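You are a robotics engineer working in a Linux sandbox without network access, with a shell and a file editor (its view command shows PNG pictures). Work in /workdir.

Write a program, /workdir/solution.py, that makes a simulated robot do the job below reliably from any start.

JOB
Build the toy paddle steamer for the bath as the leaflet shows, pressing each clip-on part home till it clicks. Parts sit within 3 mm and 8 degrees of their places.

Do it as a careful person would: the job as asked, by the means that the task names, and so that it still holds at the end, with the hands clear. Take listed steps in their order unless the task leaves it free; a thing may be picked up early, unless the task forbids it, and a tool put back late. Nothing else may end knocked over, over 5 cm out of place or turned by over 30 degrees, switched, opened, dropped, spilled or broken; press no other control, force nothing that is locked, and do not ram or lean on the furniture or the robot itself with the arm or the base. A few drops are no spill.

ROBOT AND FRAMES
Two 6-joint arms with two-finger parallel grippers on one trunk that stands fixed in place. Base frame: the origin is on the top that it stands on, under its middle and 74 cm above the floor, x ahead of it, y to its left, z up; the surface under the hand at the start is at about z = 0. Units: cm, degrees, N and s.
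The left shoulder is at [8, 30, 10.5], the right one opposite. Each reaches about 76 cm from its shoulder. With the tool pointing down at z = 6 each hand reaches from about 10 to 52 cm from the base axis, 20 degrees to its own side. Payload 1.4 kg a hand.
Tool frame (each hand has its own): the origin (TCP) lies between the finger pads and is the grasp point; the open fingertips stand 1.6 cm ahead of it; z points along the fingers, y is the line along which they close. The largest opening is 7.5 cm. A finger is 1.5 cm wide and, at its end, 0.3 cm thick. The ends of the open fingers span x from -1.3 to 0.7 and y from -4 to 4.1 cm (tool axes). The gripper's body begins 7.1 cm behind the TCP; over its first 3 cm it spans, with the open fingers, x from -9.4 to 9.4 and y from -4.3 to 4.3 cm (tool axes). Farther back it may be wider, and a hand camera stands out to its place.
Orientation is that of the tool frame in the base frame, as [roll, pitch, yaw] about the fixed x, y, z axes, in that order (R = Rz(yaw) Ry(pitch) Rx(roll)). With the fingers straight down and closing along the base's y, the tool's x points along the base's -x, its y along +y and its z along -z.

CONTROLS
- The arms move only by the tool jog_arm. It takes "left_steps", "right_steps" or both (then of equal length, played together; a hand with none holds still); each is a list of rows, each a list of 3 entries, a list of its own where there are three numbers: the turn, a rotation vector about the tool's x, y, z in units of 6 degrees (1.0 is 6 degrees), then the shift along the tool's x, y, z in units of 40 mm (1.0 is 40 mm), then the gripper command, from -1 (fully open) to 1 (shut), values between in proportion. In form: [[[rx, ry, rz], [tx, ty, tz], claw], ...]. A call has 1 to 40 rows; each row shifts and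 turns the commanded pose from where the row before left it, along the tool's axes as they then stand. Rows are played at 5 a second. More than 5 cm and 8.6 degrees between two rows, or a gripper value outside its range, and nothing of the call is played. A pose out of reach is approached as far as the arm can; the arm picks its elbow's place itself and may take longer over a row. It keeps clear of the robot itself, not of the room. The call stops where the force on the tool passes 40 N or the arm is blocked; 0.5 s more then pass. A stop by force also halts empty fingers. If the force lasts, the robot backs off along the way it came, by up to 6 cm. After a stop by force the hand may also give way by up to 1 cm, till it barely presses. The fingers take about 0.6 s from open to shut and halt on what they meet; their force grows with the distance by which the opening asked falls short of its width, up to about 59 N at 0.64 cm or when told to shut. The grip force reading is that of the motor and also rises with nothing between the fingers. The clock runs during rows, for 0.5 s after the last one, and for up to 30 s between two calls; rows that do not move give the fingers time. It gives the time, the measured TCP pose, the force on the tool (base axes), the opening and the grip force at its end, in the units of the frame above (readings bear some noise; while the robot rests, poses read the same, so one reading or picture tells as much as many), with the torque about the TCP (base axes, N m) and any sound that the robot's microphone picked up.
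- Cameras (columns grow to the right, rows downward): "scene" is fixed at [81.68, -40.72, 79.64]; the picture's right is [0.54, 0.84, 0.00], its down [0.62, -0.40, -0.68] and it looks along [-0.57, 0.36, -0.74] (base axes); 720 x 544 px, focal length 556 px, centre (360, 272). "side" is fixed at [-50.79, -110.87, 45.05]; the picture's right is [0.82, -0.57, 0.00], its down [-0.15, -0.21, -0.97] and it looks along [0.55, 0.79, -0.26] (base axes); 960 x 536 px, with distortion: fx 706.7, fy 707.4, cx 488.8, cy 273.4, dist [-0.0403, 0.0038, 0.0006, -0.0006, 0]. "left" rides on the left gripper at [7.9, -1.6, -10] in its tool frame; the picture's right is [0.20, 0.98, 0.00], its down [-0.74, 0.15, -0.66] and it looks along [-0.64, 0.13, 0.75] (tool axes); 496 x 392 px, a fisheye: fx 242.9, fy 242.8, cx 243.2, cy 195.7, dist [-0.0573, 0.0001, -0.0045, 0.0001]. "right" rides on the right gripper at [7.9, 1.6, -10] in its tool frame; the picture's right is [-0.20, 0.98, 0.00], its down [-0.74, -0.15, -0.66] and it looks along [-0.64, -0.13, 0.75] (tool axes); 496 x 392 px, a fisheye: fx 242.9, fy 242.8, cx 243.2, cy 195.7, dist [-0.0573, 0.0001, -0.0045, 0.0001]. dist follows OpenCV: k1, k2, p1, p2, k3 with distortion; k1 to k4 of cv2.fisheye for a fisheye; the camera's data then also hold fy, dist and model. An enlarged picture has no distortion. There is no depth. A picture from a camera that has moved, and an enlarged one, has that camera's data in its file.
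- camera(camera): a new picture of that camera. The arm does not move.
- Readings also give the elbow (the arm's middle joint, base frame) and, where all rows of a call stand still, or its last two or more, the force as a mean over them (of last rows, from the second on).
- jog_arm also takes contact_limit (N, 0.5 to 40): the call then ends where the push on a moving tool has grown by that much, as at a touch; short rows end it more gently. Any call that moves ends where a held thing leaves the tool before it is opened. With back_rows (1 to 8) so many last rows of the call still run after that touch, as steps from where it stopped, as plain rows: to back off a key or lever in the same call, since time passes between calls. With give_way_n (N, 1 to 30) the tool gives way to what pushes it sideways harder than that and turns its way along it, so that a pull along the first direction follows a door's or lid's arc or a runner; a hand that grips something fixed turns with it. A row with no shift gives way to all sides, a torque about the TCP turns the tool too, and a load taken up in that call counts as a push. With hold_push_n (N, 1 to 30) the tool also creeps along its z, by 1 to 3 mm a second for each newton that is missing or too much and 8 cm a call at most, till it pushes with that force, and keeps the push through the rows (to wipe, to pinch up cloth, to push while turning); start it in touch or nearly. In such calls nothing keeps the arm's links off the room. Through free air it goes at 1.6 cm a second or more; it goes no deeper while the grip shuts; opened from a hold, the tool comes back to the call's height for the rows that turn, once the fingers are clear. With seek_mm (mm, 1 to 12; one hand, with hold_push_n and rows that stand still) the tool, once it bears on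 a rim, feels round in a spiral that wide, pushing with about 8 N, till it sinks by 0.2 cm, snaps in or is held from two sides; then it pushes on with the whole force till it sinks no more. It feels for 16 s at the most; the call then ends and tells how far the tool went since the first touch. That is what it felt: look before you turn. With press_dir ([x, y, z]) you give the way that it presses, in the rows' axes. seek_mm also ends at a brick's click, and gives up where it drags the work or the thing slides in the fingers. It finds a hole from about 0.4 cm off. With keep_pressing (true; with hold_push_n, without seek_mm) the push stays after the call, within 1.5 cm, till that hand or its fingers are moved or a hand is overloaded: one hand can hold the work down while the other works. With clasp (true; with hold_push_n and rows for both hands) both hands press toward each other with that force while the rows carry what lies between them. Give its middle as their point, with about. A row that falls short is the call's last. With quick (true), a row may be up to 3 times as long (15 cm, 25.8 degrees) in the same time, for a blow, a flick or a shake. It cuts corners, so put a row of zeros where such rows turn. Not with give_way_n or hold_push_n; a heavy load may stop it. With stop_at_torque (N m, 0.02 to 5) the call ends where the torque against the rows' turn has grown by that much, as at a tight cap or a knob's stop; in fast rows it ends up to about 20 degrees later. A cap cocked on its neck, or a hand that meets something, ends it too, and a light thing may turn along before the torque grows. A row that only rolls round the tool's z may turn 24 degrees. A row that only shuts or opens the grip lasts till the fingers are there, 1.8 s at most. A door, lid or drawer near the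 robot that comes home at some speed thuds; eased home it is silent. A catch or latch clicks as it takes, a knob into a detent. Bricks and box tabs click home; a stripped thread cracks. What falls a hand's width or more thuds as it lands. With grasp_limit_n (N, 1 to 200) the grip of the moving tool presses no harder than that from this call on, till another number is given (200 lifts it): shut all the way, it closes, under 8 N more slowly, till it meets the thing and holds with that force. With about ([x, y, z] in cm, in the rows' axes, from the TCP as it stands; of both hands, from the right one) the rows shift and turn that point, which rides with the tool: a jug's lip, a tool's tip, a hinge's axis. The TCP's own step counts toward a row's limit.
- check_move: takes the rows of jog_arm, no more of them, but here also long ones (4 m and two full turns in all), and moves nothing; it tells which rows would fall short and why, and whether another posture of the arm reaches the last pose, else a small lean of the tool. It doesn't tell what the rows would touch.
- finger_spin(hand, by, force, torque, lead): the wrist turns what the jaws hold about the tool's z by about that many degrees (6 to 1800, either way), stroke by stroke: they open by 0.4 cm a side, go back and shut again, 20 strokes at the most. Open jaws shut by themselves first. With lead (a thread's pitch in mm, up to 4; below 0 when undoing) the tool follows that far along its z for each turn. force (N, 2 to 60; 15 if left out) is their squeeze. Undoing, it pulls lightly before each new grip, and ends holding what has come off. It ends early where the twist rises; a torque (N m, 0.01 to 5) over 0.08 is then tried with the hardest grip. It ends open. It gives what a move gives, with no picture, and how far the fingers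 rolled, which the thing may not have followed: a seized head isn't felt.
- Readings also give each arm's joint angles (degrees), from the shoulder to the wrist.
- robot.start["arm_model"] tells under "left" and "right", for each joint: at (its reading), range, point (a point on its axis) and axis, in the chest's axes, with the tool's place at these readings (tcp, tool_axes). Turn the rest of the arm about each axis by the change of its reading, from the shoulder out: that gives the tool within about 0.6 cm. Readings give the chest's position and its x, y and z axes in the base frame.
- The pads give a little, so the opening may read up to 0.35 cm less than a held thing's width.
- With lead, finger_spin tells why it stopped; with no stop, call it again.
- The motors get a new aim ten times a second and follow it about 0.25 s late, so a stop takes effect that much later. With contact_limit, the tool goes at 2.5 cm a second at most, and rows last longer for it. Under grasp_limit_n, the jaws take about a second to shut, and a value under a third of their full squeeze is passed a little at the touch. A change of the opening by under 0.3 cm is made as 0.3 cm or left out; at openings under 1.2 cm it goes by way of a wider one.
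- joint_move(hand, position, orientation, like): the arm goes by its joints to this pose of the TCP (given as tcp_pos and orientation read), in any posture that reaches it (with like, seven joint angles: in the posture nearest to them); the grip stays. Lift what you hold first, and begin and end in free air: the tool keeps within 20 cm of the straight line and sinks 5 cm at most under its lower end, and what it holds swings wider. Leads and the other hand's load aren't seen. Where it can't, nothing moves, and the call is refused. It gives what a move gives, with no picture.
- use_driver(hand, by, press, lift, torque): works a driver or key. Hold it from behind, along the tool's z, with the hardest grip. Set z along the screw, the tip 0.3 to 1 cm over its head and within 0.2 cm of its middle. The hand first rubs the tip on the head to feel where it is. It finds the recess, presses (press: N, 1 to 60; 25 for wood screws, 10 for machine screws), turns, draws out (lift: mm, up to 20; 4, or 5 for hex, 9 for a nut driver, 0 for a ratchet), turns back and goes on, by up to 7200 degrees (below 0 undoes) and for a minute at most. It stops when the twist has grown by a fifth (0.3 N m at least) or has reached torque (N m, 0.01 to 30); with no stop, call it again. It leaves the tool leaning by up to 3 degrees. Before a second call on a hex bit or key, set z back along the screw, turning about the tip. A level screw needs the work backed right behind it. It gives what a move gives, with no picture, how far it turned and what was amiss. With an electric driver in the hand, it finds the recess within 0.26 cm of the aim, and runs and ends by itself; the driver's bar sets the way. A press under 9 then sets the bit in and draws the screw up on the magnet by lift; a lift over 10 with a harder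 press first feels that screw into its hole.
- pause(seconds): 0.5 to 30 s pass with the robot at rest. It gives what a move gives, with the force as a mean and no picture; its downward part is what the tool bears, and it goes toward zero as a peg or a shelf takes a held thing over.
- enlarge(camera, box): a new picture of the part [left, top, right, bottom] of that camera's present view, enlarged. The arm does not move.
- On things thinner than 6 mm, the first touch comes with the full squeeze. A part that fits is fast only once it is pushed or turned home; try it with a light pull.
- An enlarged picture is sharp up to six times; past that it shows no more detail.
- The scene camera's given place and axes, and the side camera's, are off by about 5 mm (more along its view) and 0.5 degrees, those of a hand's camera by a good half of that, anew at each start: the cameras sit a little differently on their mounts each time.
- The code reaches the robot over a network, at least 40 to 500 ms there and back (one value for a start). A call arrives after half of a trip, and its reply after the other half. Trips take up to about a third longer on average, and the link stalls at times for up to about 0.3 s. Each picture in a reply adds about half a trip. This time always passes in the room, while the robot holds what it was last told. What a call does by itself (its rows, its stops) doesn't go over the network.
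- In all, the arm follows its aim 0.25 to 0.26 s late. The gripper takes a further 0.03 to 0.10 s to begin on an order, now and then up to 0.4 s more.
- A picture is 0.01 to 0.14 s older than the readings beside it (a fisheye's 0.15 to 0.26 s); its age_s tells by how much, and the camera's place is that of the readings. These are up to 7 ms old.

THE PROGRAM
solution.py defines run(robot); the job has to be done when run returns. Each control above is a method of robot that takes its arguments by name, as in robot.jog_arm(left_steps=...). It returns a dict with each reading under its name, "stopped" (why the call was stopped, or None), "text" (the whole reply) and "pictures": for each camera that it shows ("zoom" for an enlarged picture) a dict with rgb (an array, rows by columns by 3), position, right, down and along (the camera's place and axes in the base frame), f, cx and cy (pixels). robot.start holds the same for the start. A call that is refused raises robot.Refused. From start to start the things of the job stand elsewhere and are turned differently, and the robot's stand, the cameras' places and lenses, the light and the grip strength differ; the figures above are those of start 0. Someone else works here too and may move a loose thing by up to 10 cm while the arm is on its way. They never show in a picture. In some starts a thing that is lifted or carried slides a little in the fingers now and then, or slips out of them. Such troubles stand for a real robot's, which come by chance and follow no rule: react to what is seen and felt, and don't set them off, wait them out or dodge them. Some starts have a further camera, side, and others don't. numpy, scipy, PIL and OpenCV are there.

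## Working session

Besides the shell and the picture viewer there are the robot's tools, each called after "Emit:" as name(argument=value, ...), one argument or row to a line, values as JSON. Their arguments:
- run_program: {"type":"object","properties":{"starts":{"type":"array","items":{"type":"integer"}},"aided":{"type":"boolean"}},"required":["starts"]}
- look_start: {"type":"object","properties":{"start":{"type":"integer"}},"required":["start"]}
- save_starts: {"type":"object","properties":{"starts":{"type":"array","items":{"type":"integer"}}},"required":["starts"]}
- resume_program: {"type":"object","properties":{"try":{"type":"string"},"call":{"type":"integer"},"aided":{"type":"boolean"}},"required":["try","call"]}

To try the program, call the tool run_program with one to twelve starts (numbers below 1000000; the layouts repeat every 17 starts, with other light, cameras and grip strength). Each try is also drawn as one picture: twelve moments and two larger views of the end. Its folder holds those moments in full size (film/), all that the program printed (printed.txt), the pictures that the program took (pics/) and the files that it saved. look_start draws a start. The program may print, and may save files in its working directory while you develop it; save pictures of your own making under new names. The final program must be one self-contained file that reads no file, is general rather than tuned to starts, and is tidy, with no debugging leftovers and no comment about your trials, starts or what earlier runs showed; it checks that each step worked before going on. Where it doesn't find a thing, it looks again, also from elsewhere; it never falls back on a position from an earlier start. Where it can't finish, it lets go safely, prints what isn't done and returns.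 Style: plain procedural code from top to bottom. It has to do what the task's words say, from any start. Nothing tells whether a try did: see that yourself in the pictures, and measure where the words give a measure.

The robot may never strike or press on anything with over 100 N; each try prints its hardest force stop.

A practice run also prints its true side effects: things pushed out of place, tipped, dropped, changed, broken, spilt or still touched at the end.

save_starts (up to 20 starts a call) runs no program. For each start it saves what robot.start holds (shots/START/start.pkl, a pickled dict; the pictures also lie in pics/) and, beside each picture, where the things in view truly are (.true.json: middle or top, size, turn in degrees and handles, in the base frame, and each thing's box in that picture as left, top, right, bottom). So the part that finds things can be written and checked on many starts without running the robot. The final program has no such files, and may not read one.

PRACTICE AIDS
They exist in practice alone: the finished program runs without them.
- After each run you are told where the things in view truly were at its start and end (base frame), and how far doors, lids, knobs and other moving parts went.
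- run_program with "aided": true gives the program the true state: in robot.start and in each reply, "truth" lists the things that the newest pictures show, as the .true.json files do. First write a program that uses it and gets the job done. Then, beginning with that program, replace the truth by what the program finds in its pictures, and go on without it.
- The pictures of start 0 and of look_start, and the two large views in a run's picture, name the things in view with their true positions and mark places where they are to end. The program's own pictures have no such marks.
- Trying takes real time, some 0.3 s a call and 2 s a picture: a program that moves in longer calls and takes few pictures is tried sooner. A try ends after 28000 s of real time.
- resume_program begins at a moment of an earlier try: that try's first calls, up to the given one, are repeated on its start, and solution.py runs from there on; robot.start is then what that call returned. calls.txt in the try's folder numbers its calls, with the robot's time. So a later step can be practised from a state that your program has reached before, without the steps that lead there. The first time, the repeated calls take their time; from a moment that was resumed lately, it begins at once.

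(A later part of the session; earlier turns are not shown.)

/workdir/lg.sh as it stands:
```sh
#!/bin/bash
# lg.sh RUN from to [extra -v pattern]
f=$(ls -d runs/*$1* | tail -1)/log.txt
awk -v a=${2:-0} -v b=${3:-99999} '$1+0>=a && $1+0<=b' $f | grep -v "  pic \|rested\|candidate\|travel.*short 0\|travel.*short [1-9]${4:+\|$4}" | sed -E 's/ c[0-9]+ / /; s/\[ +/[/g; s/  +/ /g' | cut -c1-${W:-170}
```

```bash
cd /workdir; for s in 1 4 7 9 10; do echo == $s; awk '/STEP 9 /{f=1} /STEP 11 /{f=0} f' runs/025_start$s/log.txt | grep "press \|pressed\|heard\|press plan\|RESULT" | sed -E 's/ c[0-9]+ / /; s/\[ +/[/g; s/  +/ /g' | cut -c1-110 | awk '/press plan/{g=1} g; /PRESS RESULT/{g=0}'; done
```

```text
== 1
1442.5 #937 press plan guard right 1.11 tool z [0.12 0.07 -0.99] [22.85 40.61 -33.76 76.65 1.41 97.86]
1463.5 #948 press 8 [-0.04 -0.1 -0.14] [-3.8 -1.2 3.8]
1465.2 #949 press 14 [-0.16 -0.18 -0.31] [2.8 0.8 15.6]
1467.0 #950 press 20 [-0.21 -0.19 -0.5 ] [1.8 1. 19.6]
1468.8 #951 press 26 [-0.15 -0.36 -0.79] [-1.2 -0.6 23.2]
1470.3 #952 press 31 [-0.04 -0.45 -1.23] [4.7 3.4 26. ]
1471.7 #953 press 35 [0.08 -0.47 -1.41] [6. 2.6 28.8]
1471.7 #954 pressed [-0.01 -0.2 -0.6 ]
1477.6 #958 PRESS RESULT guard False
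1572.8 #1021 press plan guard right 0.55 tool z [0.11 0.08 -0.99] [34.29 27.98 -15.15 70.34 1.13 11.19]
1589.3 #1031 press 8 [-0.15 -0.12 -0.13] [2.8 2. 10.9]
1590.4 #1032 press 14 [-0.15 -0.14 -0.19] [0.3 0.9 15.6]
1591.6 #1033 press 20 [-0.21 -0.15 -0.29] [-2.6 -0.3 21.3]
1592.7 #1034 press 26 [-0.43 -0.27 -0.51] [0. 0.7 26.5]
1593.9 #1035 press 31 [-0.69 -0.27 -0.79] [-0.2 1.4 28.2]
1595.0 #1036 press 35 [-1.04 -0.27 -1.03] [-1.4 0.1 26. ]
1595.0 #1037 pressed [-0.9 -0.05 -1.06]
1599.1 #1041 PRESS RESULT guard False
== 4
1295.2 #950 press plan guard right 1.04 tool z [0.12 0.07 -0.99] [23.6 39.03 -31.98 72.31 1.14 86.37]
1314.7 #961 press 8 [-0.12 -0.04 -0.11] [1.7 0.2 7.4]
1316.2 #962 press 14 [-0.17 -0.19 -0.25] [1.8 1.3 15.7]
1317.6 #963 press 20 [-0.29 -0.24 -0.47] [1. -0.8 19.9]
1319.1 #964 press 26 [-0.36 -0.28 -0.69] [0.7 1.3 25.6]
1320.6 #965 press 31 [-0.31 -0.32 -1.16] [-2.3 -0.2 23.8]
1321.8 #966 press 35 [-0.3 -0.4 -1.25] [2.9 2.2 29.4]
1321.8 #967 pressed [-0.04 -0.09 -0.51]
1327.3 #971 PRESS RESULT guard False
1451.7 #1064 press plan guard right 0.58 tool z [0.11 0.08 -0.99] [35.08 25.61 -12.06 65.91 0.68 15.21]
1467.5 #1074 press 8 [-0.1 0.01 -0.13] [-4.5 -3.8 7. ]
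1468.5 #1075 press 14 [-0.29 -0.1 -0.24] [-3.3 -1.4 14. ]
1469.7 #1076 press 20 [-0.56 -0.13 -0.4 ] [-2.4 -0.7 18.6]
1470.8 #1077 press 26 [-0.78 -0.11 -0.54] [-3.3 -0.3 23.9]
1472.1 #1078 press 31 [-1.82 -0.25 -1.03] [-6.4 0.1 19.4]
1473.2 #1079 press 35 [-2.01 -0.28 -1.21] [-4.5 0.1 22.5]
1473.2 #1080 pressed [-1.97 0.06 -1.2 ]
1477.1 #1084 PRESS RESULT guard False
== 7
2224.1 #1830 press plan guard right 1.54 tool z [0.17 0.12 -0.98] [29.07 40.78 -32.96 68.9 0.68 96.23]
2233.4 #1836 press 8 [-0.06 -0.12 -0.19] [-3.2 -1.6 4.1]
2235.3 #1837 press 14 [-0.21 -0.13 -0.37] [-2.3 -1. 10.6]
2237.1 #1838 press 20 [-0.32 -0.2 -0.67] [2.3 2.4 19.4]
2238.9 #1839 press 26 [-0.22 -0.3 -0.98] [-0.8 0.2 22.2]
2240.6 #1840 press 31 [-0.09 -0.41 -1.45] [-0.6 2.1 23.8]
2242.0 #1841 press 35 [0.01 -0.46 -1.59] [3.5 3.5 28.3]
2242.0 #1842 pressed [-0.14 -0.01 -0.78]
2248.0 #1846 PRESS RESULT guard False
2637.0 #2157 press plan guard right 0.65 tool z [0.1 0.1 -0.99] [40.07 33.96 -24.61 71.12 -0.56 24.33]
2651.5 #2167 press 8 [-0.07 -0.1 -0.08] [0.3 1.5 11.1]
2652.5 #2168 press 14 [-0.27 -0.1 -0.21] [-4.3 -2. 11. ]
2653.5 #2169 press 20 [-0.41 -0.16 -0.36] [-0.3 1. 21.2]
2654.6 #2170 press 26 [-0.59 -0.22 -0.52] [-2. -0.6 25.1]
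2655.6 #2171 press 31 [-0.77 -0.33 -0.77] [-3.2 1.6 27.5]
2656.6 #2172 press 35 [-0.92 -0.39 -1.08] [-5.1 0.5 27.2]
2656.6 #2173 pressed [-0.7 -0.33 -1.52]
2660.4 #2177 PRESS RESULT guard False
== 9
1613.7 #998 press plan guard right 0.97 tool z [0.12 0.07 -0.99] [23.64 37.29 -27.95 70.88 1.67 95.31]
1630.2 #1008 press 8 [-0.05 -0.13 -0.16] [-1.3 -0.8 6.4]
1632.0 #1009 press 14 [-0.17 -0.17 -0.31] [2.7 0.9 15.1]
1633.7 #1010 press 20 [-0.18 -0.18 -0.51] [-1.1 -0.6 18.8]
1635.5 #1011 press 26 [-0.24 -0.34 -0.84] [-1.6 -0.7 22.8]
1637.0 #1012 press 31 [-0.27 -0.36 -1.27] [-1.4 1.1 24.5]
1638.4 #1013 press 35 [-0.24 -0.38 -1.39] [-2.5 0.3 27.8]
1638.4 #1014 pressed [-0.08 -0.08 0.05]
1644.5 #1018 PRESS RESULT guard False
1794.7 #1114 press plan guard right 0.54 tool z [0.11 0.08 -0.99] [35.47 26.25 -12.62 66.8 1.06 8.54]
1811.7 #1124 press 8 [-0.07 -0.02 -0.07] [2.6 1.8 9.6]
1812.8 #1125 press 14 [-0.29 -0.04 -0.19] [0.1 1. 16. ]
1812.8 #1126 ODD jog_arm 1126 ['heard: snap'] ['heard'] None
1814.1 #1126 press 20 [-0.36 -0.05 -0.38] [-3.6 -1.5 17.7]
1815.3 #1127 press 26 [-0.52 -0.1 -0.52] [-1.9 -0.1 23.4]
1816.5 #1128 press 31 [-0.93 -0.15 -0.75] [-1.9 0.8 25.3]
1817.7 #1129 press 35 [-1.87 -0.12 -1.19] [-3.3 2.3 17. ]
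1817.7 #1130 pressed [-1.94 -0.05 -1.25]
1821.9 #1134 PRESS RESULT guard False
== 10
1278.9 #815 press plan guard right 0.69 tool z [0.13 0.04 -0.99] [14.02 35.47 -26.45 70.09 -0.31 44.04]
1296.4 #825 press 8 [-0.02 -0.05 -0.11] [-5.4 -0.5 3.7]
1297.9 #826 press 14 [-0.04 -0.03 -0.26] [2.4 0.3 15.8]
1297.9 #827 ODD jog_arm 827 ['heard: snap', 'stops so far: 3, the hardest at 66 N'] ['heard', 'stops so far'] 
1299.3 #827 press 20 [-0.05 -0.18 -0.43] [2. 0.6 19.7]
1300.7 #828 press 26 [-0.13 -0.13 -0.68] [-0.1 -0.3 23.3]
1302.0 #829 press 31 [-0.05 -0.19 -0.85] [0.7 0.1 27.4]
1303.2 #830 press 35 [0.08 -0.14 -1.2 ] [-2.5 0.1 25.8]
1303.2 #831 pressed [-0.17 -0.01 -0.3 ]
1307.9 #835 PRESS RESULT guard False
1378.7 #873 press plan guard right 0.49 tool z [0.06 0.03 -1. ] [22.25 17.3 -0.23 65.82 -1.36 17.39]
1394.0 #881 press 8 [-0.18 0.03 -0.14] [2.2 1.6 12.9]
1395.3 #882 press 14 [-0.13 -0.07 -0.22] [-3.5 -1. 13.7]
1395.3 #883 ODD jog_arm 883 ['heard: snap', 'stops so far: 3, the hardest at 66 N'] ['heard', 'stops so far'] 
1396.6 #883 press 20 [-0.36 -0.11 -0.43] [-3.6 -2. 16.7]
1397.8 #884 press 26 [-0.43 -0.09 -0.53] [-3.4 -1.8 24.1]
1399.0 #885 press 31 [-0.58 -0.16 -0.74] [-2. 0.6 28.2]
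1400.2 #886 press 35 [-0.62 -0.17 -0.91] [-3.3 0.9 28.5]
1400.2 #887 pressed [-0.46 0.09 -0.8 ]
1404.6 #891 PRESS RESULT guard False
```

```bash
cd /workdir; cat sm.py; python sm.py 025 1 4 7 9 10 | cut -c1-230 | grep -v "^ *\(1[2-8]\) .*False" | head -90
```

```text
# sm.py RUN [starts]: one line per step
import sys,glob,re
for d in sorted(glob.glob('/workdir/runs/%s_start*'%sys.argv[1]),key=lambda d:int(d.split('start')[1])):
    if sys.argv[2:] and d.split('start')[1] not in sys.argv[2:]: continue
    print('==',d.split('/')[-1]);cur=None;out=[]
    for l in open(d+'/log.txt'):
        m=re.match(r'\s*([\d.]+) #(\d+) c\d+ (.*)',l)
        if not m: continue
        t,n,x=float(m[1]),int(m[2]),m[3].strip()
        if x.startswith('STEP'): cur=['%d %s:'%(t,x.split()[2])];out.append(cur)
        if cur is None: continue
        if x.startswith('plan '): w=x.split();cur.append(('P' if w[1] in cur[0] else 'p'+w[1][:4])+'%.0f'%float(w[9])+('' if ' end 0 ' in x else 's'))
        elif x.startswith('MISS'): cur.append('m')
        elif x.startswith('SEEK'): cur.append('S')
        elif x.startswith('LOST'): cur.append('LOST-'+x.split()[1][:4])
        elif x.startswith('BLOCKED'): cur.append('BLK')
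        elif x.startswith('NO PLAN'): cur.append('NP')
        elif x.startswith('PUT BACK'): cur.append('PB')
        elif x.startswith('closed'): cur.append('g' if abs(float(x.split()[2])-float(x.split()[4]))<.35 else 'G!')
        elif x.startswith('IS ON'): cur.append('on?')
        elif x.startswith('press plan'): cur.append('PRESS')
        elif x.startswith('RESULT'): cur.append('OK' if 'True' in x else 'FAIL')
        elif x.startswith('Traceback'): cur.append('CRASH')
        elif x.startswith('ODD'):
            if 'snap' in x: cur.append('SNAP')
            if 'pop' in x and 'heard: pop' in x: cur.append('POP')
            if 'out of reach' in x: cur.append('oor')
            if 'thud' in x: cur.append('THUD')
            if not x.endswith('None'): cur.append('STOP@%d'%t)
    for c in out:
        c=' '.join(c);print('  ',c[:190])
== 025_start1
   126 motor: P3 g on? P2 g m S m on? OK
   293 ballast: P6s NP NP P5 g m S m on? OK
   442 shaft: P3 g on? P2 g on? OK
   570 deck: P3 g m on? OK PRESS on?
   661 mast: P2 P2 g SNAP on? OK PRESS on?
   750 lantern: P7s g P4 g SNAP on? OK PRESS on?
   888 barrel: P4 g on? P2 g on? OK PRESS on?
   1042 knob: P7 g on? OK PRESS SNAP on?
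   1152 cabin: P2 g on? P2 g on? P2 g on? OK PRESS SNAP on?
   1334 guard: P6s P7s g P3 P7s g SNAP on? OK PRESS on?
   1477 guard: P6s g P2 g SNAP on? OK PRESS on?
   1599 wheelhouse: P2 oor oor oor oor BLK P2 oor oor oor oor oor oor BLK P4 oor STOP@1653 g m S m S m S m S m on? P2 g m S m S m S m S m S m PB P2 g m S m S m S m S m S m PB STOP@2296 P2 g on?
   2723 funnel: P8 P3 g on? LOST-funn P8 P6s BLK P8 P6s oor LOST-funn oor P8 P6s BLK P8 P6s oor LOST-funn oor P8 P6s P8 LOST-funn P7s BLK FAIL
   2961 funnel: P9s oor oor oor LOST-funn oor P7s g P4 oor oor oor P4 oor P4 oor P4 oor oor oor oor BLK P5 oor STOP@3119 G! P6 g m STOP@3185 S on? FAIL
   3214 ring: P5 P6 LOST-ring P4 P6 g on? LOST-ring P6 P6 LOST-ring BLK P6 g on? LOST-ring FAIL
   3807 ring: oor FAIL
   4137 roof:
   4137 basket: P5s oor STOP@4144 P5s LOST-bask P5s g P3 g on? LOST-bask oor oor oor oor oor oor oor oor oor oor oor oor oor oor oor oor oor oor oor oor oor oor FAIL
   4555 flag: P4 oor oor oor oor oor oor oor oor BLK P5 oor oor oor LOST-flag oor oor oor oor P15s P15s g P9 oor oor oor oor oor oor oor oor BLK oor P10s oor oor STOP@4730 oor STOP@4732 oor oor
== 025_start4
   106 motor: pfunn6s g P2 g on? OK
   199 ballast: P8s g P3 g on? OK
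   289 shaft: P3 g on? P2 g on? OK
   393 deck: P3 g m on? OK PRESS on?
   483 mast: P2 g m on? OK PRESS SNAP on?
   560 lantern: P4 g SNAP on? OK PRESS on?
   645 barrel: P4s P5s g P2 g on? OK PRESS on?
   777 knob: P11s g P8 g m on? P2 g on? P3 g m on? P2 g on? OK PRESS SNAP on?
   1079 cabin: P2 g PB P2 g on? OK PRESS SNAP on?
   1186 guard: P6s P7s g P3 P7s g SNAP on? OK PRESS on?
   1327 guard: P6s P9s g P6s g P2 g SNAP on? OK PRESS on?
   1477 wheelhouse: P2 g m S m S m S m S m S m PB STOP@1689 P2 g m S m S m S m S m S m PB THUD STOP@1884 LOST-whee P5s g P2 g m S m S m S m S m S m PB P2 g oor m S m S m S m S m S m PB THUD LOS
   2537 funnel: P4 P4 g oor m STOP@2604 S m S m S m S m S m PB THUD LOST-funn P4 P4 g m S on? LOST-funn P5 P4 g m S m S m S m S m S m PB P5 P2 oor oor oor BLK P5 P2 oor oor oor G! oor P5 P3 oor
   3252 funnel: P4 P3 oor oor oor oor oor oor oor BLK oor P4 P3 oor oor oor oor STOP@3276 oor oor STOP@3283 STOP@3289 G! LOST-funn P4 P2 g on? LOST-funn oor oor oor oor oor oor oor oor oor oor 
   3756 ring: P4 P5 LOST-ring P5 P5 g POP on? P4 P5 THUD STOP@3857 LOST-ring P5 oor oor oor BLK oor P4 oor oor BLK oor P5 oor g oor oor on? LOST-ring oor oor oor oor oor oor oor oor oor oor oor
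   4206 ring: oor oor oor oor oor oor oor oor oor oor oor oor oor oor oor oor oor oor oor oor oor oor oor oor FAIL
   4375 roof:
   4375 basket: P5s oor g P3 oor oor oor oor oor oor oor oor oor oor oor oor oor oor oor oor BLK oor P3 oor oor oor oor oor oor BLK oor P4 oor oor oor oor oor BLK oor P4 oor oor oor oor oor oor
   4811 flag: P16s P16s oor oor oor oor BLK P16s P16s oor G! NP oor P16s P16s oor oor STOP@4939 STOP@4943 G! P17s P17s g P10s NP P10s FAIL
== 025_start7
   115 motor: P2 g on? OK
   162 ballast: P8s g P6s P3 P7s g NP NP P3 P6s FAIL
   315 shaft: P2 g on? OK
   367 deck: P3 g m on? OK PRESS on?
   457 mast: P2 g STOP@475 LOST-mast P7s LOST-mast P4 LOST-mast FAIL
   1585 lantern: P4 g SNAP on? OK PRESS on?
   1666 barrel: P3 g on? OK PRESS on?
   1746 knob: P9s g on? P2 g on? OK PRESS SNAP on?
   1878 cabin: P2 g on? P2 g on? P2 g on? P2 g on? P2 g on? P2 g on? P2 g on? OK PRESS SNAP on?
   2181 guard: P3 P7 g SNAP on? OK PRESS on? LOST-guar
   2248 guard: P6 g SNAP on? OK PRESS on?
   2660 wheelhouse: P2 g m S m S m S m S m S m PB P2 g m S m S m S m S m S m PB P2 g m S m S m S m S m S m PB P2 BLK P2 BLK P2 BLK P2 BLK P2 g m S m S m S m S m S m PB LOST-whee FAIL
   3728 funnel: P4 P8 g oor oor oor oor oor oor m on? LOST-funn STOP@3854 P8 g on? LOST-funn P6s P4 g m on? LOST-funn P7s P4 g m S STOP@4214 m S m S m S STOP@4333 m S m PB P7s P3 g THUD on? LOS
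   4526 funnel: NP NP NP FAIL
   4560 ring: P5 P5 STOP@4585 g STOP@4588 LOST-ring P5 P5 g m PB P5 P5 g m STOP@4724 S on? LOST-ring P5 g on? LOST-ring NP NP NP LOST-ring FAIL
   5071 ring: NP NP NP LOST-ring FAIL
   5353 roof:
   5353 basket:
   5353 flag:
== 025_start9
   119 motor: P2 g on? OK
   180 ballast: P4 g m on? OK
   243 shaft: P3 g on? OK
   297 deck: P3 g on? OK PRESS on?
   390 mast: P2 g on? OK PRESS SNAP on?
   464 lantern: P7s g P4 g on? OK PRESS SNAP on?
   603 barrel: P4 LOST-barr P4 g m S m S m S m S m S on? P2 g on? OK PRESS on?
   983 knob: P11s g STOP@1041 LOST-knob P13s P13s P13s P13s NP P13s P13s P13s P13s NP NP FAIL
   1121 cabin: P2 g on? P2 g on? P2 g on? P2 g on? P2 g on? OK PRESS SNAP on?
   1402 guard: P5 P10s P11s P10s g P11s P6s g PB P11s P6s g P11s P2 g SNAP on? OK PRESS on?
   1644 guard: P10s g P5s g P2 g on? OK PRESS SNAP on?
   1821 wheelhouse: P2 g m S m S m S m S m S m PB P2 g m S m S m S m S m S m PB STOP@2231 POP P2 g POP on? NP NP NP FAIL
   2349 funnel: P5s P6s P6s P6s g P6s P3 g on? LOST-funn P6s P6s g P6s P3 g on? LOST-funn oor oor oor oor oor oor oor oor oor P6s g LOST-funn P4 g oor oor on? LOST-funn oor oor oor oor oor oor 
   3037 funnel: oor oor oor oor oor oor oor oor oor oor oor oor oor oor oor oor oor oor oor oor oor oor oor oor oor FAIL
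   3214 ring: P5 P5 oor P5 STOP@3241 STOP@3250 STOP@3254 G! NP P4 g m STOP@3373 S m S on? P5 BLK P5 P3 BLK P4 FAIL
   3490 ring: P3 G! P3 P3 g on? LOST-ring NP NP P4 g m S m STOP@3759 S on? LOST-ring P4 THUD P4 g on? LOST-ring FAIL
   3846 roof:
   3846 basket: P5 g on? LOST-bask oor NP P6s g P3 g on? LOST-bask oor FAIL
   4486 flag: P4 P4 g on? LOST-flag P15s P15s g STOP@4649 P8s STOP@4656 LOST-flag FAIL
== 025_start10
   116 motor: pfunn6s STOP@138 g P3 g on? OK
   222 ballast: P5s g PB STOP@245 STOP@249 STOP@254 P5s P7s g P3 g on? OK
   385 shaft: P2 g on? OK
   435 deck: P2 g on? OK PRESS on?
   517 mast: P2 g on? P2 g on? OK PRESS SNAP on?
   650 lantern: P7s g P4 g SNAP on? OK PRESS on?
   800 barrel: P4s g P2 g on? OK PRESS on?
   940 knob: P8 g on? OK PRESS SNAP on?
   1043 cabin: P2 g on? OK PRESS SNAP on?
```

```bash
cd /workdir; for s in 1 4 7 9 10; do echo == $s; awk '/STEP 11 /{if(S!=10) exit} 1' S=$s runs/025_start$s/log.txt | grep -B3 "IS ON" | grep "IS ON\|locate" | sed -E 's/ c[0-9]+ / /; s/\[ +/[/g; s/  +/ /g' | awk '/locate/{l=$8" "$NF} /IS ON/{split($6,a,"");  if ($6<$8-0.08 || $6<0.6) print $0, "| loc", l}' | cut -c1-150; done
```

```text
== 1
== 4
 751.7 #554 IS ON? barrel 0.59 free 0.62 colour 0.27 [-1.37 2.66 -0. ] [0.25 -0. 0.23] | loc  locate
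 952.7 #691 IS ON? knob 0.46 free 0.73 colour 0.84 [-2.99 -0.45 6.32] [0.12 0.27 0.16] | loc  locate
== 7
 367.9 #283 IS ON? shaft 0.37 free 0.00 colour 0.77 [1.35 -0.33 -0.31] [-0.01 0.01 -0.06] | loc  locate
2118.1 #1742 IS ON? cabin 0.65 free 0.77 colour 0.67 [-0.14 0.94 0.99] [0.28 0.27 0.22] | loc  locate
2248.0 #1846 IS ON? guard 0.26 free 0.00 colour 0.47 [-0.48 0.77 1.22] [0.01 0.01 -0.18] | loc  locate
== 9
 603.4 #412 IS ON? lantern 0.60 free 0.83 colour 0.71 [2.15 2.29 -0. ] [0.19 -0.09 0.18] | loc  locate
== 10
```

```bash
cd /workdir; ./lg.sh 025_start7 1878 1990 'down\|press [0-9]\|suited' | cut -c1-160 | head -70
```

```text
1878.3 #1525 locate left reach 0.17 support 0.66 n 326 [-0.09 -0.19 0.08] [0.2 -0.1 -0.02] chi 21.1
1878.3 #1526 refit knob support 0.79 n 492 [-0. -0.23 -0.71] [0.12 -0. -0.02]
1878.3 #1526 IS ON? knob 0.79 free 0.79 colour 0.78 [-0.04 -0.22 -0.72] [0.12 -0.01 -0. ]
1878.3 #1526 PRESS RESULT knob False
1878.3 #1526 saved w08.pkl call 1526
1878.3 #1526 STEP 8 cabin
1878.3 #1526 plan cabin take 0.77 (best 0.70) put 1.44 total 2.21 (seat best 1.40) h 1 g 5 165 0 end 0 1 [42.82 -0.86 5.26] 1.00
1890.3 #1529 locate right reach 0.22 support 0.74 n 193 [0.13 -0.02 -0.05] [-0.03 0.05 -0.02] chi 1.7
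1890.3 #1530 refit funnel support 0.86 n 348 [0.17 -0.76 -0.48] [0.37 -0.32 -0.05]
1890.3 #1531 refit cabin support 0.80 n 702 [-0.13 0.15 -0.32] [0.11 0.06 -0. ]
1890.3 #1531 off [0.14 0.05 2.05] gap -0.03 spare 2.2 True
1893.7 #1533 refit cabin support 0.79 n 703 [0.1 -0.15 0.02] [0.04 -0.06 -0.05]
1893.7 #1533 off [0.04 0.18 0.17] gap -0.03 spare 2.2 True
1898.1 #1536 at grasp [0.08 0.01 0.01] [-0.4 0. 1.8]
1900.7 #1538 closed gap 4.85 width 4.90 51.00 [-6.1 -0.9 1.9]
1901.8 #1540 refit cabin support 0.79 n 671 [-0.17 -0.06 -0.09] [0.03 0.03 0.04]
1901.8 #1540 grip off plan [0.09 0.09 0.07] [-0.03 -0.03 -0.03]
1905.2 #1542 locate right reach 0.22 support 0.69 n 338 [0.24 0.25 0.04] [0.05 -0.1 0.03] chi 11.1
1905.2 #1542 settled deck 0.81 n 429 [-0.74 0.04 -0.17] [0.02 -0.02 0.13]
1905.2 #1543 refit cabin support 0.77 n 672 [-0.06 -0.2 -0.15] [0.04 0. -0.01]
1908.5 #1545 locate right reach 0.13 support 0.63 n 250 [-0.18 -0.22 -0.14] [0.13 0.03 0.08] chi 28.1
1908.5 #1545 settled deck 0.80 n 459 [-0.1 0.02 -0.03] [0.01 -0.01 0. ]
1908.5 #1545 align [-0.52 0.2 -0.35] [-0.03 -0.08 0.03] [6.6 4.7 1.4] [-0.18 -0.57 0.33 -0.08 0.73 -0.6 ]
1911.5 #1547 locate right reach 0.09 support 0.59 n 249 [0. -0.13 -0.08] [-0.02 -0.03 0.06] chi 9.2
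1911.5 #1547 settled deck 0.80 n 449 [-0.11 0.09 0.05] [0. -0.01 -0.02]
1911.5 #1547 align [0.41 0.07 -0.23] [0.05 0.04 0.02] [6.2 3. 1.6] [-0.09 -0.46 0.17 0.09 0.52 -0.67]
1918.2 #1554 settled deck 0.81 n 417 [0.17 0.1 0.03] [-0. -0. 0.01]
1918.2 #1554 touch [0.3 0.22 -0.15] [0.07 0.01 0.11] entry 1.16 aim [0. 0. 0.] [3.6 2.9 6.2]
1921.8 #1558 settled deck 0.81 n 404 [-0.2 -0.66 0.13] [-0.01 -0.01 -0.07]
1921.8 #1558 pressed [0.28 0.04 0.16] [0.06 -0.01 0.08]
1927.2 #1562 locate right reach 0.18 support 0.54 n 305 [0.07 0.03 -0.27] [0.18 0.04 0.07] chi 18.1
1927.2 #1563 refit cabin support 0.79 n 641 [0.53 -0.68 -0.06] [0.3 0.3 0.02]
1927.2 #1563 IS ON? cabin 0.75 free 0.79 colour 0.69 [0.33 0.12 0.33] [0.26 0.26 0.07]
1927.2 #1563 plan cabin take 0.89 (best 0.85) put 1.44 total 2.33 (seat best 1.40) h 1 g 5 165 0 end 0 1 [42.82 -0.86 5.26] 1.00
1929.5 #1565 locate right reach 0.19 support 0.71 n 415 [0.29 0.23 0.26] [-0.04 0.08 -0.08] chi 15.0
1929.5 #1566 refit cabin support 0.78 n 725 [-0.7 0.43 -0.07] [-0.28 -0.26 0.16]
1929.5 #1566 off [0.58 0.45 1.7 ] gap 0.87 spare 2.2 True
1932.7 #1568 refit cabin support 0.76 n 715 [0.13 0.07 -0.15] [0.11 -0.16 0.05]
1932.7 #1568 off [-0.04 0.12 -0.33] gap 0.96 spare 2.2 True
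1937.0 #1571 at grasp [0.04 0.05 0. ] [4.9 3.8 1.9]
1939.4 #1573 closed gap 4.83 width 4.90 51.40 [-2.5 -1. 0.2]
1940.4 #1575 refit cabin support 0.80 n 664 [-0.04 -0.35 -0.33] [0.04 -0. -0.01]
1940.4 #1575 grip off plan [0.43 -0.18 0.22] [0.04 -0.04 -0.01]
1942.1 #1577 locate right reach 0.20 support 0.70 n 337 [0.26 -0.06 0.1 ] [0.01 0.15 -0.03] chi 9.9
1942.1 #1577 settled deck 0.81 n 419 [-0.61 0.01 -0.1 ] [0. -0.01 0.11]
1942.1 #1578 refit cabin support 0.80 n 661 [0. -0.32 -0.34] [0.04 -0. 0. ]
1945.4 #1580 locate right reach 0.13 support 0.63 n 256 [-0.16 -0.02 -0.26] [0.12 -0.14 0.13] chi 43.2
1945.4 #1580 settled deck 0.79 n 451 [-0.25 -0.06 -0.1 ] [0. -0.02 0.01]
1945.4 #1580 align [-0.17 -0.02 -0.14] [-0.07 0.01 -0.03] [2.2 3.1 -1.2] [-0.08 -0. -0.63 0.47 0.63 -0.48]
1948.3 #1582 locate right reach 0.09 support 0.63 n 257 [-0.13 0.01 -0.09] [0.01 -0.04 -0.01] chi 6.0
1948.3 #1582 settled deck 0.79 n 458 [-0.18 0. -0.09] [0.01 -0. -0.01]
1948.3 #1582 align [0.07 -0.17 -0.22] [0.04 0.05 0.25] [3.2 3.2 1.3] [-0.1 -0.06 -0.24 0.24 0.68 -0.65]
1955.0 #1589 settled deck 0.80 n 421 [-0.06 0.06 -0.08] [0.01 0.01 -0.03]
1955.0 #1589 touch [0.08 -0.09 -0.17] [0.04 0.03 0.11] entry 1.16 aim [0. 0. 0.] [4. 2.6 5.3]
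1958.9 #1593 settled deck 0.80 n 403 [0.03 -0.08 -0.03] [0. 0.01 -0.01]
1958.9 #1593 pressed [0.24 -0.04 0.13] [0.06 0.01 0.09]
1964.2 #1597 locate right reach 0.18 support 0.53 n 319 [0.03 -0.44 -0.3 ] [0.23 0.08 0.15] chi 40.5
1964.2 #1598 refit cabin support 0.77 n 689 [0.48 -0.73 0.24] [0.39 0.29 0.08]
1964.2 #1598 IS ON? cabin 0.75 free 0.77 colour 0.69 [0.34 -0.04 0.53] [0.36 0.26 0.13]
1964.2 #1598 plan cabin take 0.90 (best 0.87) put 1.44 total 2.34 (seat best 1.40) h 1 g 5 165 0 end 0 1 [42.82 -0.86 5.26] 1.00
1966.6 #1600 locate right reach 0.19 support 0.71 n 419 [0.21 0.11 -0.07] [0.08 -0.04 -0.12] chi 12.1
1966.6 #1601 refit cabin support 0.79 n 714 [-0.66 0.49 -0.18] [-0.29 -0.24 0.06]
1966.6 #1601 off [0.49 0.41 2.06] gap 1.12 spare 2.2 True
1969.8 #1603 refit cabin support 0.77 n 693 [0.23 0.08 0.32] [-0.05 0. 0.12]
1969.8 #1603 off [0.08 -0.1 -0.44] gap 0.94 spare 2.2 True
1974.1 #1606 at grasp [0.02 -0. -0.03] [6.3 4.2 1. ]
1976.6 #1608 closed gap 4.83 width 4.90 52.10 [2.7 1.4 1. ]
1977.6 #1610 refit cabin support 0.79 n 674 [-0.02 -0.41 0.01] [0.03 0.01 0. ]
1977.6 #1610 grip off plan [0.39 0.05 -0.13] [-0.02 -0.03 -0.02]
1979.3 #1612 locate right reach 0.20 support 0.71 n 330 [0.11 0.19 0.02] [0.03 0.05 -0.02] chi 3.9
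```

```bash
cd /workdir; ./lg.sh 025_start9 603 960 'down\|press [0-9]\|suited\|settled\|locate\|ODD' | cut -c1-160 | awk '/align/{a=$0; next} /touch/{print a} 1' | head -50
```

```text
 603.4 #412 refit lantern support 0.83 n 318 [-0.24 -0.89 0. ] [0.33 -0.23 0.21]
 603.4 #412 IS ON? lantern 0.60 free 0.83 colour 0.71 [2.15 2.29 -0. ] [0.19 -0.09 0.18]
 603.4 #412 PRESS RESULT lantern False
 603.4 #412 saved w06.pkl call 412
 603.4 #412 STEP 6 barrel
 603.4 #412 plan barrel take 0.70 (best 0.63) put 3.65 total 4.34 (seat best 1.26) h 0 g 1 145 0 end 0 1 [41.6 -14.48 5.26] 1.00
 609.0 #415 refit knob support 0.80 n 516 [-1.34 -1.3 -0.23] [0.23 0.28 -0.11]
 609.0 #416 refit barrel support 0.17 n 684 [-4.24 -1.13 -0. ] [0.06 0.32 -0.23]
 609.0 #416 LOST barrel
 609.0 #416 FIND barrel [37.47 27.47 2.2 ]
 623.2 #420 identify [37.47 27.47 1.9 ] [('barrel', '0.12')]
 623.2 #422 identify [40.18 20.8 1.5 ] [('barrel', '0.57')]
 623.2 #422 lead barrel 0.57 [40.18 20.19 2.97]
 638.8 #426 identify [40.18 20.19 2.97] [('barrel', '0.56')]
 638.8 #426 plan barrel take 0.71 (best 0.64) put 3.78 total 4.49 (seat best 1.26) h 0 g 1 210 0 end 0 1 [41.6 -14.48 5.26] 1.00
 645.9 #429 refit barrel support 0.82 n 544 [-0.13 -1.45 0.01] [0.03 0.08 0.48]
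 645.9 #429 off [-0.14 -0.01 1.39] gap 1.27 spare 2.2 True
 649.7 #431 refit barrel support 0.80 n 549 [-0.08 0.24 -0. ] [0.02 -0.03 -0.13]
 649.7 #431 off [-0.1 0.02 0.47] gap 0.93 spare 2.2 True
 654.6 #434 at grasp [0.08 -0.02 0.08] [0.4 0.5 2.5]
 657.4 #436 closed gap 1.57 width 1.70 56.40 [1.1 -0.9 2.8]
 658.6 #438 refit barrel support 0.76 n 379 [0.02 0.71 -0. ] [-0.08 0.05 0.17]
 658.6 #438 grip off plan [0.51 -0.17 0.29] [0.02 -0.09 -0.1 ]
 658.6 #438 travel left [-38.52 59.84 -59.02 74.91 -29.41 -113.07] 11 short -0.60
 666.9 #441 refit barrel support 0.77 n 407 [-0.62 0.74 -0.02] [0.06 -0.03 0.03]
 681.1 #449 align [0.45 0.49 0.12] [-0.01 0.06 -0.44] [8.4 -6.3 0.1] [-0.3 -1.68 2.94 -2.09 0.77 -0.57]
 684.5 #452 touch [-0.92 0.04 0.09] [-0.04 -0.08 0.31] entry 0.50 aim [0. 0. 0.] [7.5 -3.6 5.4]
 684.5 #452 MISS barrel 1 bias [-0.01 0.01 -0.11]
 686.7 #454 refit barrel support 0.77 n 376 [0.42 0.52 -0. ] [0.06 -0.02 -0.01]
 693.5 #458 align [0.02 -0.14 -0.01] [0.04 -0.03 -0.22] [7.2 -4.4 1.4] [-0.31 -1.14 1.81 -1.48 0.65 -0.57]
 698.1 #462 touch [-1.25 0.26 0.01] [-0.03 -0.08 0.3 ] entry 0.50 aim [0.02 0.09 -0.11] [6.9 -3.5 5.6]
 716.4 #463 SEEK [0.07 -0. -0.25] [-1.2 1.7 8.2] tool z [-0.14 -0.56 -0.82]
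 716.4 #464 sought [-5.7 0.17 -0.06] [-0.08 -0.18 0.29] [-1.2 1.7 8.2]
 716.4 #464 MISS barrel 2 bias [-0.01 0.01 -0.17]
 719.1 #466 refit barrel support 0.75 n 349 [4.15 -2.47 -0.04] [0.12 0.02 0.05]
 725.9 #470 align [0.57 -0.26 -0.05] [0.04 -0.05 -0.41] [3.4 -0.6 8.4] [-0.4 -1.56 2.26 -1.95 0.13 -1.01]
 728.0 #472 touch [-0.35 -0.34 -0.02] [0.04 0.03 0.26] entry 0.50 aim [0.02 0.09 -0.17] [4.7 -0.3 11.6]
 745.8 #473 SEEK [0.25 0.31 -0.01] [3.7 -3.3 12.1] tool z [-0.21 -0.56 -0.8 ]
 745.8 #474 sought [-3.09 1.49 -0.64] [0.05 0.06 0.26] [3.7 -3.3 12.1]
 745.8 #474 MISS barrel 3 bias [-0.02 0.01 -0.21]
 747.9 #476 refit barrel support 0.72 n 340 [0.94 -1.67 -0.04] [0.1 -0.04 0.04]
 768.6 #488 align [-0.17 0.5 0.33] [-0.01 0.1 0.13] [5. 1.8 13.3] [-0.72 -2.56 4.08 -3.15 -1.33 -1.27]
 770.7 #490 touch [-0.35 0.6 0.24] [-0.13 0.15 0.79] entry 0.50 aim [-0.12 0.08 -0.21] [1. 3.8 12. ]
 788.5 #491 SEEK [0.32 0.26 -0.47] [-4.6 2.4 8.7] tool z [-0.2 -0.56 -0.8 ]
 788.5 #492 sought [-1.27 -0.1 -0.5 ] [0.1 0.08 0.3 ] [-4.6 2.4 8.7]
 788.5 #492 MISS barrel 4 bias [-0.02 0. -0.2 ]
 790.7 #494 refit barrel support 0.72 n 357 [-0.12 -1.14 -0.01] [0.1 -0.04 0.02]
 811.5 #506 align [-0.4 0.79 -0.06] [-0.14 -0.02 0.12] [3.9 2.5 14.1] [-0.78 -1.65 2.37 -2.66 -1.49 -0.87]
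 813.4 #508 touch [-0.54 0.55 -0.1 ] [-0.28 0.03 0.79] entry 0.50 aim [-0.15 0.08 -0.2 ] [4.1 1.5 13.5]
 831.2 #509 SEEK [0.64 0.67 -0.46] [-0.2 -12.9 3.9] tool z [-0.15 -0.58 -0.8 ]
```

```bash
cd /workdir; grep -n "STEP 17\|STEP 18" runs/025_start10/log.txt; ./lg.sh 025_start10 1780 2100 'down\|press [0-9]\|suited\|settled\|locate\|ODD' | cut -c1-160 | awk '/STEP 17/{f=1} f' | awk '/align/{a=$0; next} /touch/{print a} 1' | head -48
```

```text
2644:1852.6 #1183 c151 STEP 17 basket
3042:2156.0 #1353 c195 STEP 18 flag
1852.6 #1183 STEP 17 basket
1852.6 #1183 plan basket take 0.93 (best 0.70) put 2.28 total 3.21 (seat best 1.27) h 1 g 0 225 0 end 0 1 [43.06 -26.23 10.76] 1.00
1852.6 #1183 travel right [85.26 28.39 -4.74 57.72 -45.68 86.66] 11 short -0.26
1858.8 #1186 refit basket support 0.78 n 501 [0. 0.49 -0.48] [-0.17 0.32 -0.06]
1858.8 #1186 off [0.35 -0.56 2.17] gap 0.23 spare 2.2 True
1862.8 #1188 refit basket support 0.76 n 531 [0. 0.18 -0.04] [0.12 0.11 -0.08]
1862.8 #1188 off [-0.05 -0.17 0.32] gap 0.15 spare 2.2 True
1867.7 #1191 at grasp [0.03 0.01 0.06] [-0.5 -0.3 1.6]
1871.1 #1193 closed gap 2.03 width 2.28 48.50 [-0.8 3.6 4. ]
1872.3 #1195 refit basket support 0.76 n 419 [-0. -0.12 -0.28] [-0. 0.01 0.04]
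1872.3 #1195 grip off plan [0.2 -0.11 0.2 ] [0.05 0.01 -0. ]
1872.3 #1195 travel right [-20.28 15.86 1.41 75.7 42.74 84.7 ] 11 short -0.90
1874.5 #1198 refit basket support 0.79 n 416 [-0. 0.09 -0.25] [0.03 -0. -0.01]
1894.5 #1211 align [-71.42 -62.16 66.41] [-17.7 34.09 -1.47] [0.3 -2. -0.5] [-217.8 -23.56 45.41 29.72 129. -4.39]
1899.2 #1213 touch [-67.56 -56.34 57.45] [-15.06 32.89 4.64] entry 3.69 aim [0. 0. 0.] [-0.1 -1.9 -3. ]
1899.2 #1213 MISS basket 1 bias [0. 0. 0.]
1902.0 #1215 refit basket support 0.80 n 417 [-0.01 0.1 -0.26] [0.01 0. -0.01]
1922.9 #1227 align [-60.93 -49.17 39.1 ] [-9.85 27.23 4.92] [0.3 0.2 0.3] [-201.66 6.03 74.04 29.29 121.46 -32.69]
1926.0 #1229 touch [-61.83 -51.14 41.23] [-9.36 29.26 9.86] entry 3.69 aim [0. 0. 0.] [-0.8 -4. -3.9]
1939.8 #1230 SEEK [-0.33 -0.58 -8.24] [0.7 2. 1.7] tool z [0.64 0.06 -0.77]
1939.8 #1231 sought [-62.2 -49.32 42.44] [-9.74 29.13 1.5 ] [0.7 2. 1.7]
1948.6 #1235 pressed [-55.12 -44. 21.99] [-7.07 32.1 3.57]
1948.6 #1235 MISS basket 2 bias [0. 0. 0.]
1950.9 #1237 refit basket support 0.79 n 420 [0.04 0.2 -0.26] [-0.01 0.01 0.01]
1972.0 #1249 align [-65.97 -52.47 50.36] [-9.38 31.19 -2.41] [-1.4 -4.9 -2.5] [-203. 23.48 74.24 41.35 122.16 -62.45]
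1977.0 #1253 touch [-64.45 -49.92 45.93] [-9.81 29.6 0.9 ] entry 3.69 aim [0. 0. 0.] [-0.2 -2.2 -1.4]
1981.0 #1257 pressed [-64.61 -50.01 45.41] [-9.71 29.72 1.04]
1981.0 #1257 MISS basket 3 bias [0. 0. 0.]
1983.3 #1259 refit basket support 0.79 n 417 [0.03 0.24 -0.33] [0.02 -0. -0.01]
2003.4 #1271 align [-64.92 -50.66 49.45] [-8.98 30.08 -2.55] [2.5 4.6 1.2] [-201.37 42.12 75.36 41.14 120.88 -80.55]
2006.8 #1274 touch [-64.72 -49.25 44.8 ] [-9.24 29.97 1.5 ] entry 3.69 aim [0. 0. 0.] [-0.8 -2. -1.9]
2010.7 #1278 pressed [-63.66 -49.56 45.08] [-9.35 29.92 1.48]
2010.7 #1278 MISS basket 4 bias [0. 0. 0.]
2013.1 #1280 refit basket support 0.79 n 418 [-0.05 0.09 -0.41] [-0.02 0.01 0.01]
2033.1 #1292 align [-63.66 -50.07 47.63] [-8.67 29.94 -2.05] [1.2 4.2 1.4] [-200.27 63.58 76.71 40.95 119.78 -101.31]
2036.2 #1295 touch [-63.43 -48.75 45.92] [-8.87 29.82 1.8 ] entry 3.69 aim [0. 0. 0.] [0.8 3.8 1.2]
2040.3 #1299 pressed [-62.57 -48.92 44.46] [-8.76 29.98 2.09]
2040.3 #1299 MISS basket 5 bias [0. 0. 0.]
2042.4 #1301 refit basket support 0.80 n 417 [0.03 0.25 -0.33] [0.02 -0. -0.01]
2062.5 #1313 align [-62.19 -49.49 46.25] [-8.33 29.57 -1.72] [0.5 0.9 -0.2] [-199.01 87.92 76.71 41.53 118.38 -123.64]
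2065.7 #1316 touch [-61.56 -48.68 44.39] [-8.49 29.72 2.15] entry 3.69 aim [0. 0. 0.] [1.6 4.7 2.3]
2069.6 #1320 pressed [-61.18 -48.45 43.11] [-8.36 29.78 2.31]
2069.6 #1320 MISS basket 6 bias [0. 0. 0.]
2071.8 #1321 PUT BACK basket 0.35
2075.5 #1325 refit basket support 0.79 n 420 [-0.08 -0.07 -0.42] [-0.01 0.01 0.01]
2091.2 #1331 refit basket support 0.36 n 538 [1.08 -2.51 -4.69] [0.45 -0.2 -0.26]
2091.2 #1331 LOST basket
2091.2 #1331 FIND basket [31.56 -5.57 18.62]
```

```bash
cd /workdir; sed -n 2660,2690p runs/025_start10/log.txt | cut -c1-260 | grep -v "  pic"; grep -n "^119[5-9]\|^120[0-1]" runs/025_start10/calls.txt | cut -c1-300; cat runs/025_start*/log.txt | grep ODD | sed -E 's/.*ODD [a-z_]+ [0-9]+ //; s/-?[0-9]+(\.[0-9]+)?/N/g' | sort | uniq -c | sort -rn | head -30 | cut -c1-330
```

```text
1862.8 #1189 c152 ODD jog_arm 1189 ['stops so far: 3, the hardest at 66 N'] ['stops so far'] None
1865.3 #1190 c152 ODD jog_arm 1190 ['stops so far: 3, the hardest at 66 N'] ['stops so far'] None
1866.5 #1190 c152       down 0.41 [0.02 0.08 0.53] [-1.1 -0.3  1.7]
1866.5 #1191 c152 ODD jog_arm 1191 ['stops so far: 3, the hardest at 66 N'] ['stops so far'] None
1867.7 #1191 c152       down 0.00 [0.03 0.01 0.06] [-0.5 -0.3  1.6]
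1867.7 #1191 c152 at grasp [0.03 0.01 0.06] [-0.5 -0.3  1.6]
1867.7 #1192 c152 ODD jog_arm 1192 ['stops so far: 3, the hardest at 66 N'] ['stops so far'] None
1869.7 #1193 c152 ODD jog_arm 1193 ['stops so far: 3, the hardest at 66 N'] ['stops so far'] None
1871.1 #1193 c152 closed gap 2.03 width 2.28 48.50 [-0.8  3.6  4. ]
1871.1 #1194 c152 ODD jog_arm 1194 ['stops so far: 3, the hardest at 66 N'] ['stops so far'] None
1872.3 #1195 c152 refit basket support 0.76 n 419 [-0.   -0.12 -0.28] [-0.    0.01  0.04]
1872.3 #1195 c152 grip off plan [ 0.2  -0.11  0.2 ] [ 0.05  0.01 -0.  ]
1872.3 #1195 c152    suited turn 0.01 gap 0.30 free 15.1
1872.3 #1195 c153 travel right [-20.28  15.86   1.41  75.7   42.74  84.7 ] 11 short -0.90
1872.3 #1196 c153 ODD jog_arm 1196 ['right hand out of reach, approached as far as the arm can: row 2 (row 2: the arm would meet the other arm; short by 0.6 cm and 0.0 degrees)', 'stops so far: 3, the hardest at 66 N'] ['right hand out of reach, approached as 
1874.5 #1197 c153 locate right reach 0.34 support 0.75 n 342 [ 0.92 -0.42  0.06] [-0.03  0.24 -0.48] chi 78.4
1874.5 #1197 c153    settled mast 0.89 n 31 [-0.46  0.1   0.  ] [-0.03 -0.02  0.01]
1874.5 #1198 c153 refit basket support 0.79 n 416 [-0.    0.09 -0.25] [ 0.03 -0.   -0.01]
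1874.5 #1198 c153    suited turn 0.00 gap 0.30 free 16.0
1874.5 #1199 c153 ODD jog_arm 1199 ['stops so far: 3, the hardest at 66 N'] ['stops so far'] None
1878.5 #1200 c153 locate right reach 0.18 support 0.43 n 281 [-0.15  0.19 -0.2 ] [-0.19 -0.14 -0.02] chi 29.3
1878.5 #1200 c153    settled mast 0.31 n 165 [ 2.09 -1.17 -0.01] [0.14 0.12 0.  ]
1878.5 #1200 c153    align [-80.31 -60.77  79.03] [-21.05  37.15  -7.41] [-0.1  6.   0.2] [-104.25  -13.72   14.48   10.12   88.3    -0.19]
1878.5 #1201 c153 ODD jog_arm 1201 ['right hand out of reach, approached as far as the arm can: row 3 (row 3: the arm would meet the other arm; short by 1.1 cm and 2.0 degrees)', 'stops so far: 3, the hardest at 66 N'] ['right hand out of reach, approached as 
1880.9 #1202 c153 ODD jog_arm 1202 ['right hand out of reach, approached as far as the arm can: row 2 (row 2: the arm would meet the other arm; short by 0.3 cm and 1.0 degrees)', 'stops so far: 3, the hardest at 66 N'] ['right hand out of reach, approached as 
1882.1 #1203 c153 locate right reach 0.24 support 0.78 n 306 [-0.29  0.07 -0.05] [-0.12 -0.12  0.31] chi 31.8
1195:1195 1872.9 s enlarge
1196:1196 1874.5 s jog_arm
1197:1197 1875.1 s enlarge
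1198:1198 1875.7 s enlarge
1199:1199 1878.5 s jog_arm
1200:1200 1879.1 s enlarge
1201:1201 1880.9 s jog_arm
   3469 ['stops so far: N, the hardest at N N'] ['stops so far'] None
    180 ['stops so far: N, the hardest at N N'] ['right hand out of reach, approached as far as the arm can', 'stops so far'] None
     56 ["right hand out of reach, approached as far as the arm can: row N (row N: the arm would meet the robot's body; short by N cm and N degrees)", 'stops so far: N, the hardest at N N'] ['right hand out of reach, approached as far as the arm can', 'stops so far'] None
     43 ['stops so far: N, the hardest at N N'] ['left hand out of reach, approached as far as the arm can', 'stops so far'] None
     36 ['the right tool went since the first touch: [N, N, N]'] ['the right tool went since the first touch'] None
     36 ['the right tool went since the first touch: [N, N, N]', 'stops so far: N, the hardest at N N'] ['the right tool went since the first touch', 'stops so far'] None
     22 ['heard: snap'] ['heard'] None
     20 ['stops so far: N, the hardest at N N', 'stopped in row N (right hand): the force on the tool passed its limit at N N (the readings are from after the stop); the commanded pose is now the measured one'] ['stops so far', 'stopped in row N (right hand)'] stopped in row N (right hand): the force on the tool passed its limit
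     14 [] ['right hand out of reach, approached as far as the arm can'] None
     12 ["left hand out of reach, approached as far as the arm can: row N (row N: the arm would meet the robot's body; short by N cm and N degrees)", 'stops so far: N, the hardest at N N'] ['left hand out of reach, approached as far as the arm can', 'stops so far'] None
     11 ['the left tool went since the first touch: [N, N, N]', 'stops so far: N, the hardest at N N'] ['the left tool went since the first touch', 'stops so far'] None
     10 ['right hand out of reach, approached as far as the arm can: row N (row N: the arm would meet the other arm; short by N cm and N degrees)', 'stops so far: N, the hardest at N N'] ['right hand out of reach, approached as far as the arm can', 'stops so far'] None
      9 ['heard: snap', 'stops so far: N, the hardest at N N'] ['heard', 'stops so far'] None
      8 ['heard: thud', 'stops so far: N, the hardest at N N'] ['heard', 'stops so far'] None
      7 ['stops so far: N, the hardest at N N', 'stopped in row N (left hand): the force on the tool passed its limit at N N (the readings are from after the stop); the commanded pose is now the measured one'] ['stops so far', 'stopped in row N (left hand)'] stopped in row N (left hand): the force on the tool passed its limit at
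      7 ['left hand out of reach, approached as far as the arm can: row N (row N: the arm would meet the other arm; short by N cm and N degrees)', 'stops so far: N, the hardest at N N'] ['left hand out of reach, approached as far as the arm can', 'stops so far'] None
      6 ['the left tool went since the first touch: [N, N, N]'] ['the left tool went since the first touch'] None
      5 ["right hand out of reach, approached as far as the arm can: row N (row N: the arm can't take that pose from this posture; short by N cm and N degrees)", 'stops so far: N, the hardest at N N'] ['right hand out of reach, approached as far as the arm can', 'stops so far'] None
      4 ['the right tool went since the first touch: [N, N, N]', 'stops so far: N, the hardest at N N', 'stopped in row N (right hand): it sank and bears again, or is held from two sides; the commanded pose is now the measured one'] ['the right tool went since the first touch', 'stops so far', 'stopped in row N (right hand)'] st
      3 ['the right forearm leant on something, up to N N'] ['the right forearm leant on something, up to N N'] None
      2 ['the left tool went since the first touch: [N, N, N]', 'stops so far: N, the hardest at N N', 'stopped in row N (left hand): it sank and bears again, or is held from two sides; the commanded pose is now the measured one'] ['the left tool went since the first touch', 'stops so far', 'stopped in row N (left hand)'] stoppe
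      2 ['stops so far: N, the hardest at N N', 'stopped in row N (left hand): the held thing left the tool; the commanded pose is now the measured one'] ['stops so far', 'stopped in row N (left hand)'] stopped in row N (left hand): the held thing left the tool; the commanded pose is now the measured one
      2 ['stops so far: N, the hardest at N N', 'stopped in row N (left hand): the arm was blocked; the commanded pose is now the measured one'] ['stops so far', 'stopped in row N (left hand)'] stopped in row N (left hand): the arm was blocked; the commanded pose is now the measured one
      2 ['stopped in row N (right hand): the held thing left the tool; the commanded pose is now the measured one'] ['stopped in row N (right hand)'] stopped in row N (right hand): the held thing left the tool; the commanded pose is now the measured one
      2 ['heard: pop', 'stops so far: N, the hardest at N N'] ['heard', 'stops so far'] None
      2 ["right hand out of reach, approached as far as the arm can: row N (row N: the arm would meet the robot's body; short by N cm and N degrees)"] ['right hand out of reach, approached as far as the arm can'] None
      1 ['the right forearm leant on something, up to N N', 'stops so far: N, the hardest at N N'] ['the right forearm leant on something, up to N N', 'stops so far'] None
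      1 ['stops so far: N, the hardest at N N', 'stopped in row N (right hand): the held thing left the tool; the commanded pose is now the measured one'] ['stops so far', 'stopped in row N (right hand)'] stopped in row N (right hand): the held thing left the tool; the commanded pose is now the measured one
      1 ['stops so far: N, the hardest at N N', 'stopped in row N (right hand): the force on the tool passed its limit at N N (the readings are from after the stop); the commanded pose is now the measured one'] ['right hand out of reach, approached as far as the arm can', 'stops so far', 'stopped in row N (right hand)'] stopped 
      1 ['stops so far: N, the hardest at N N', 'stopped in row N (right hand): the arm was blocked; the commanded pose is now the measured one'] ['stops so far', 'stopped in row N (right hand)'] stopped in row N (right hand): the arm was blocked; the commanded pose is now the measured one
```

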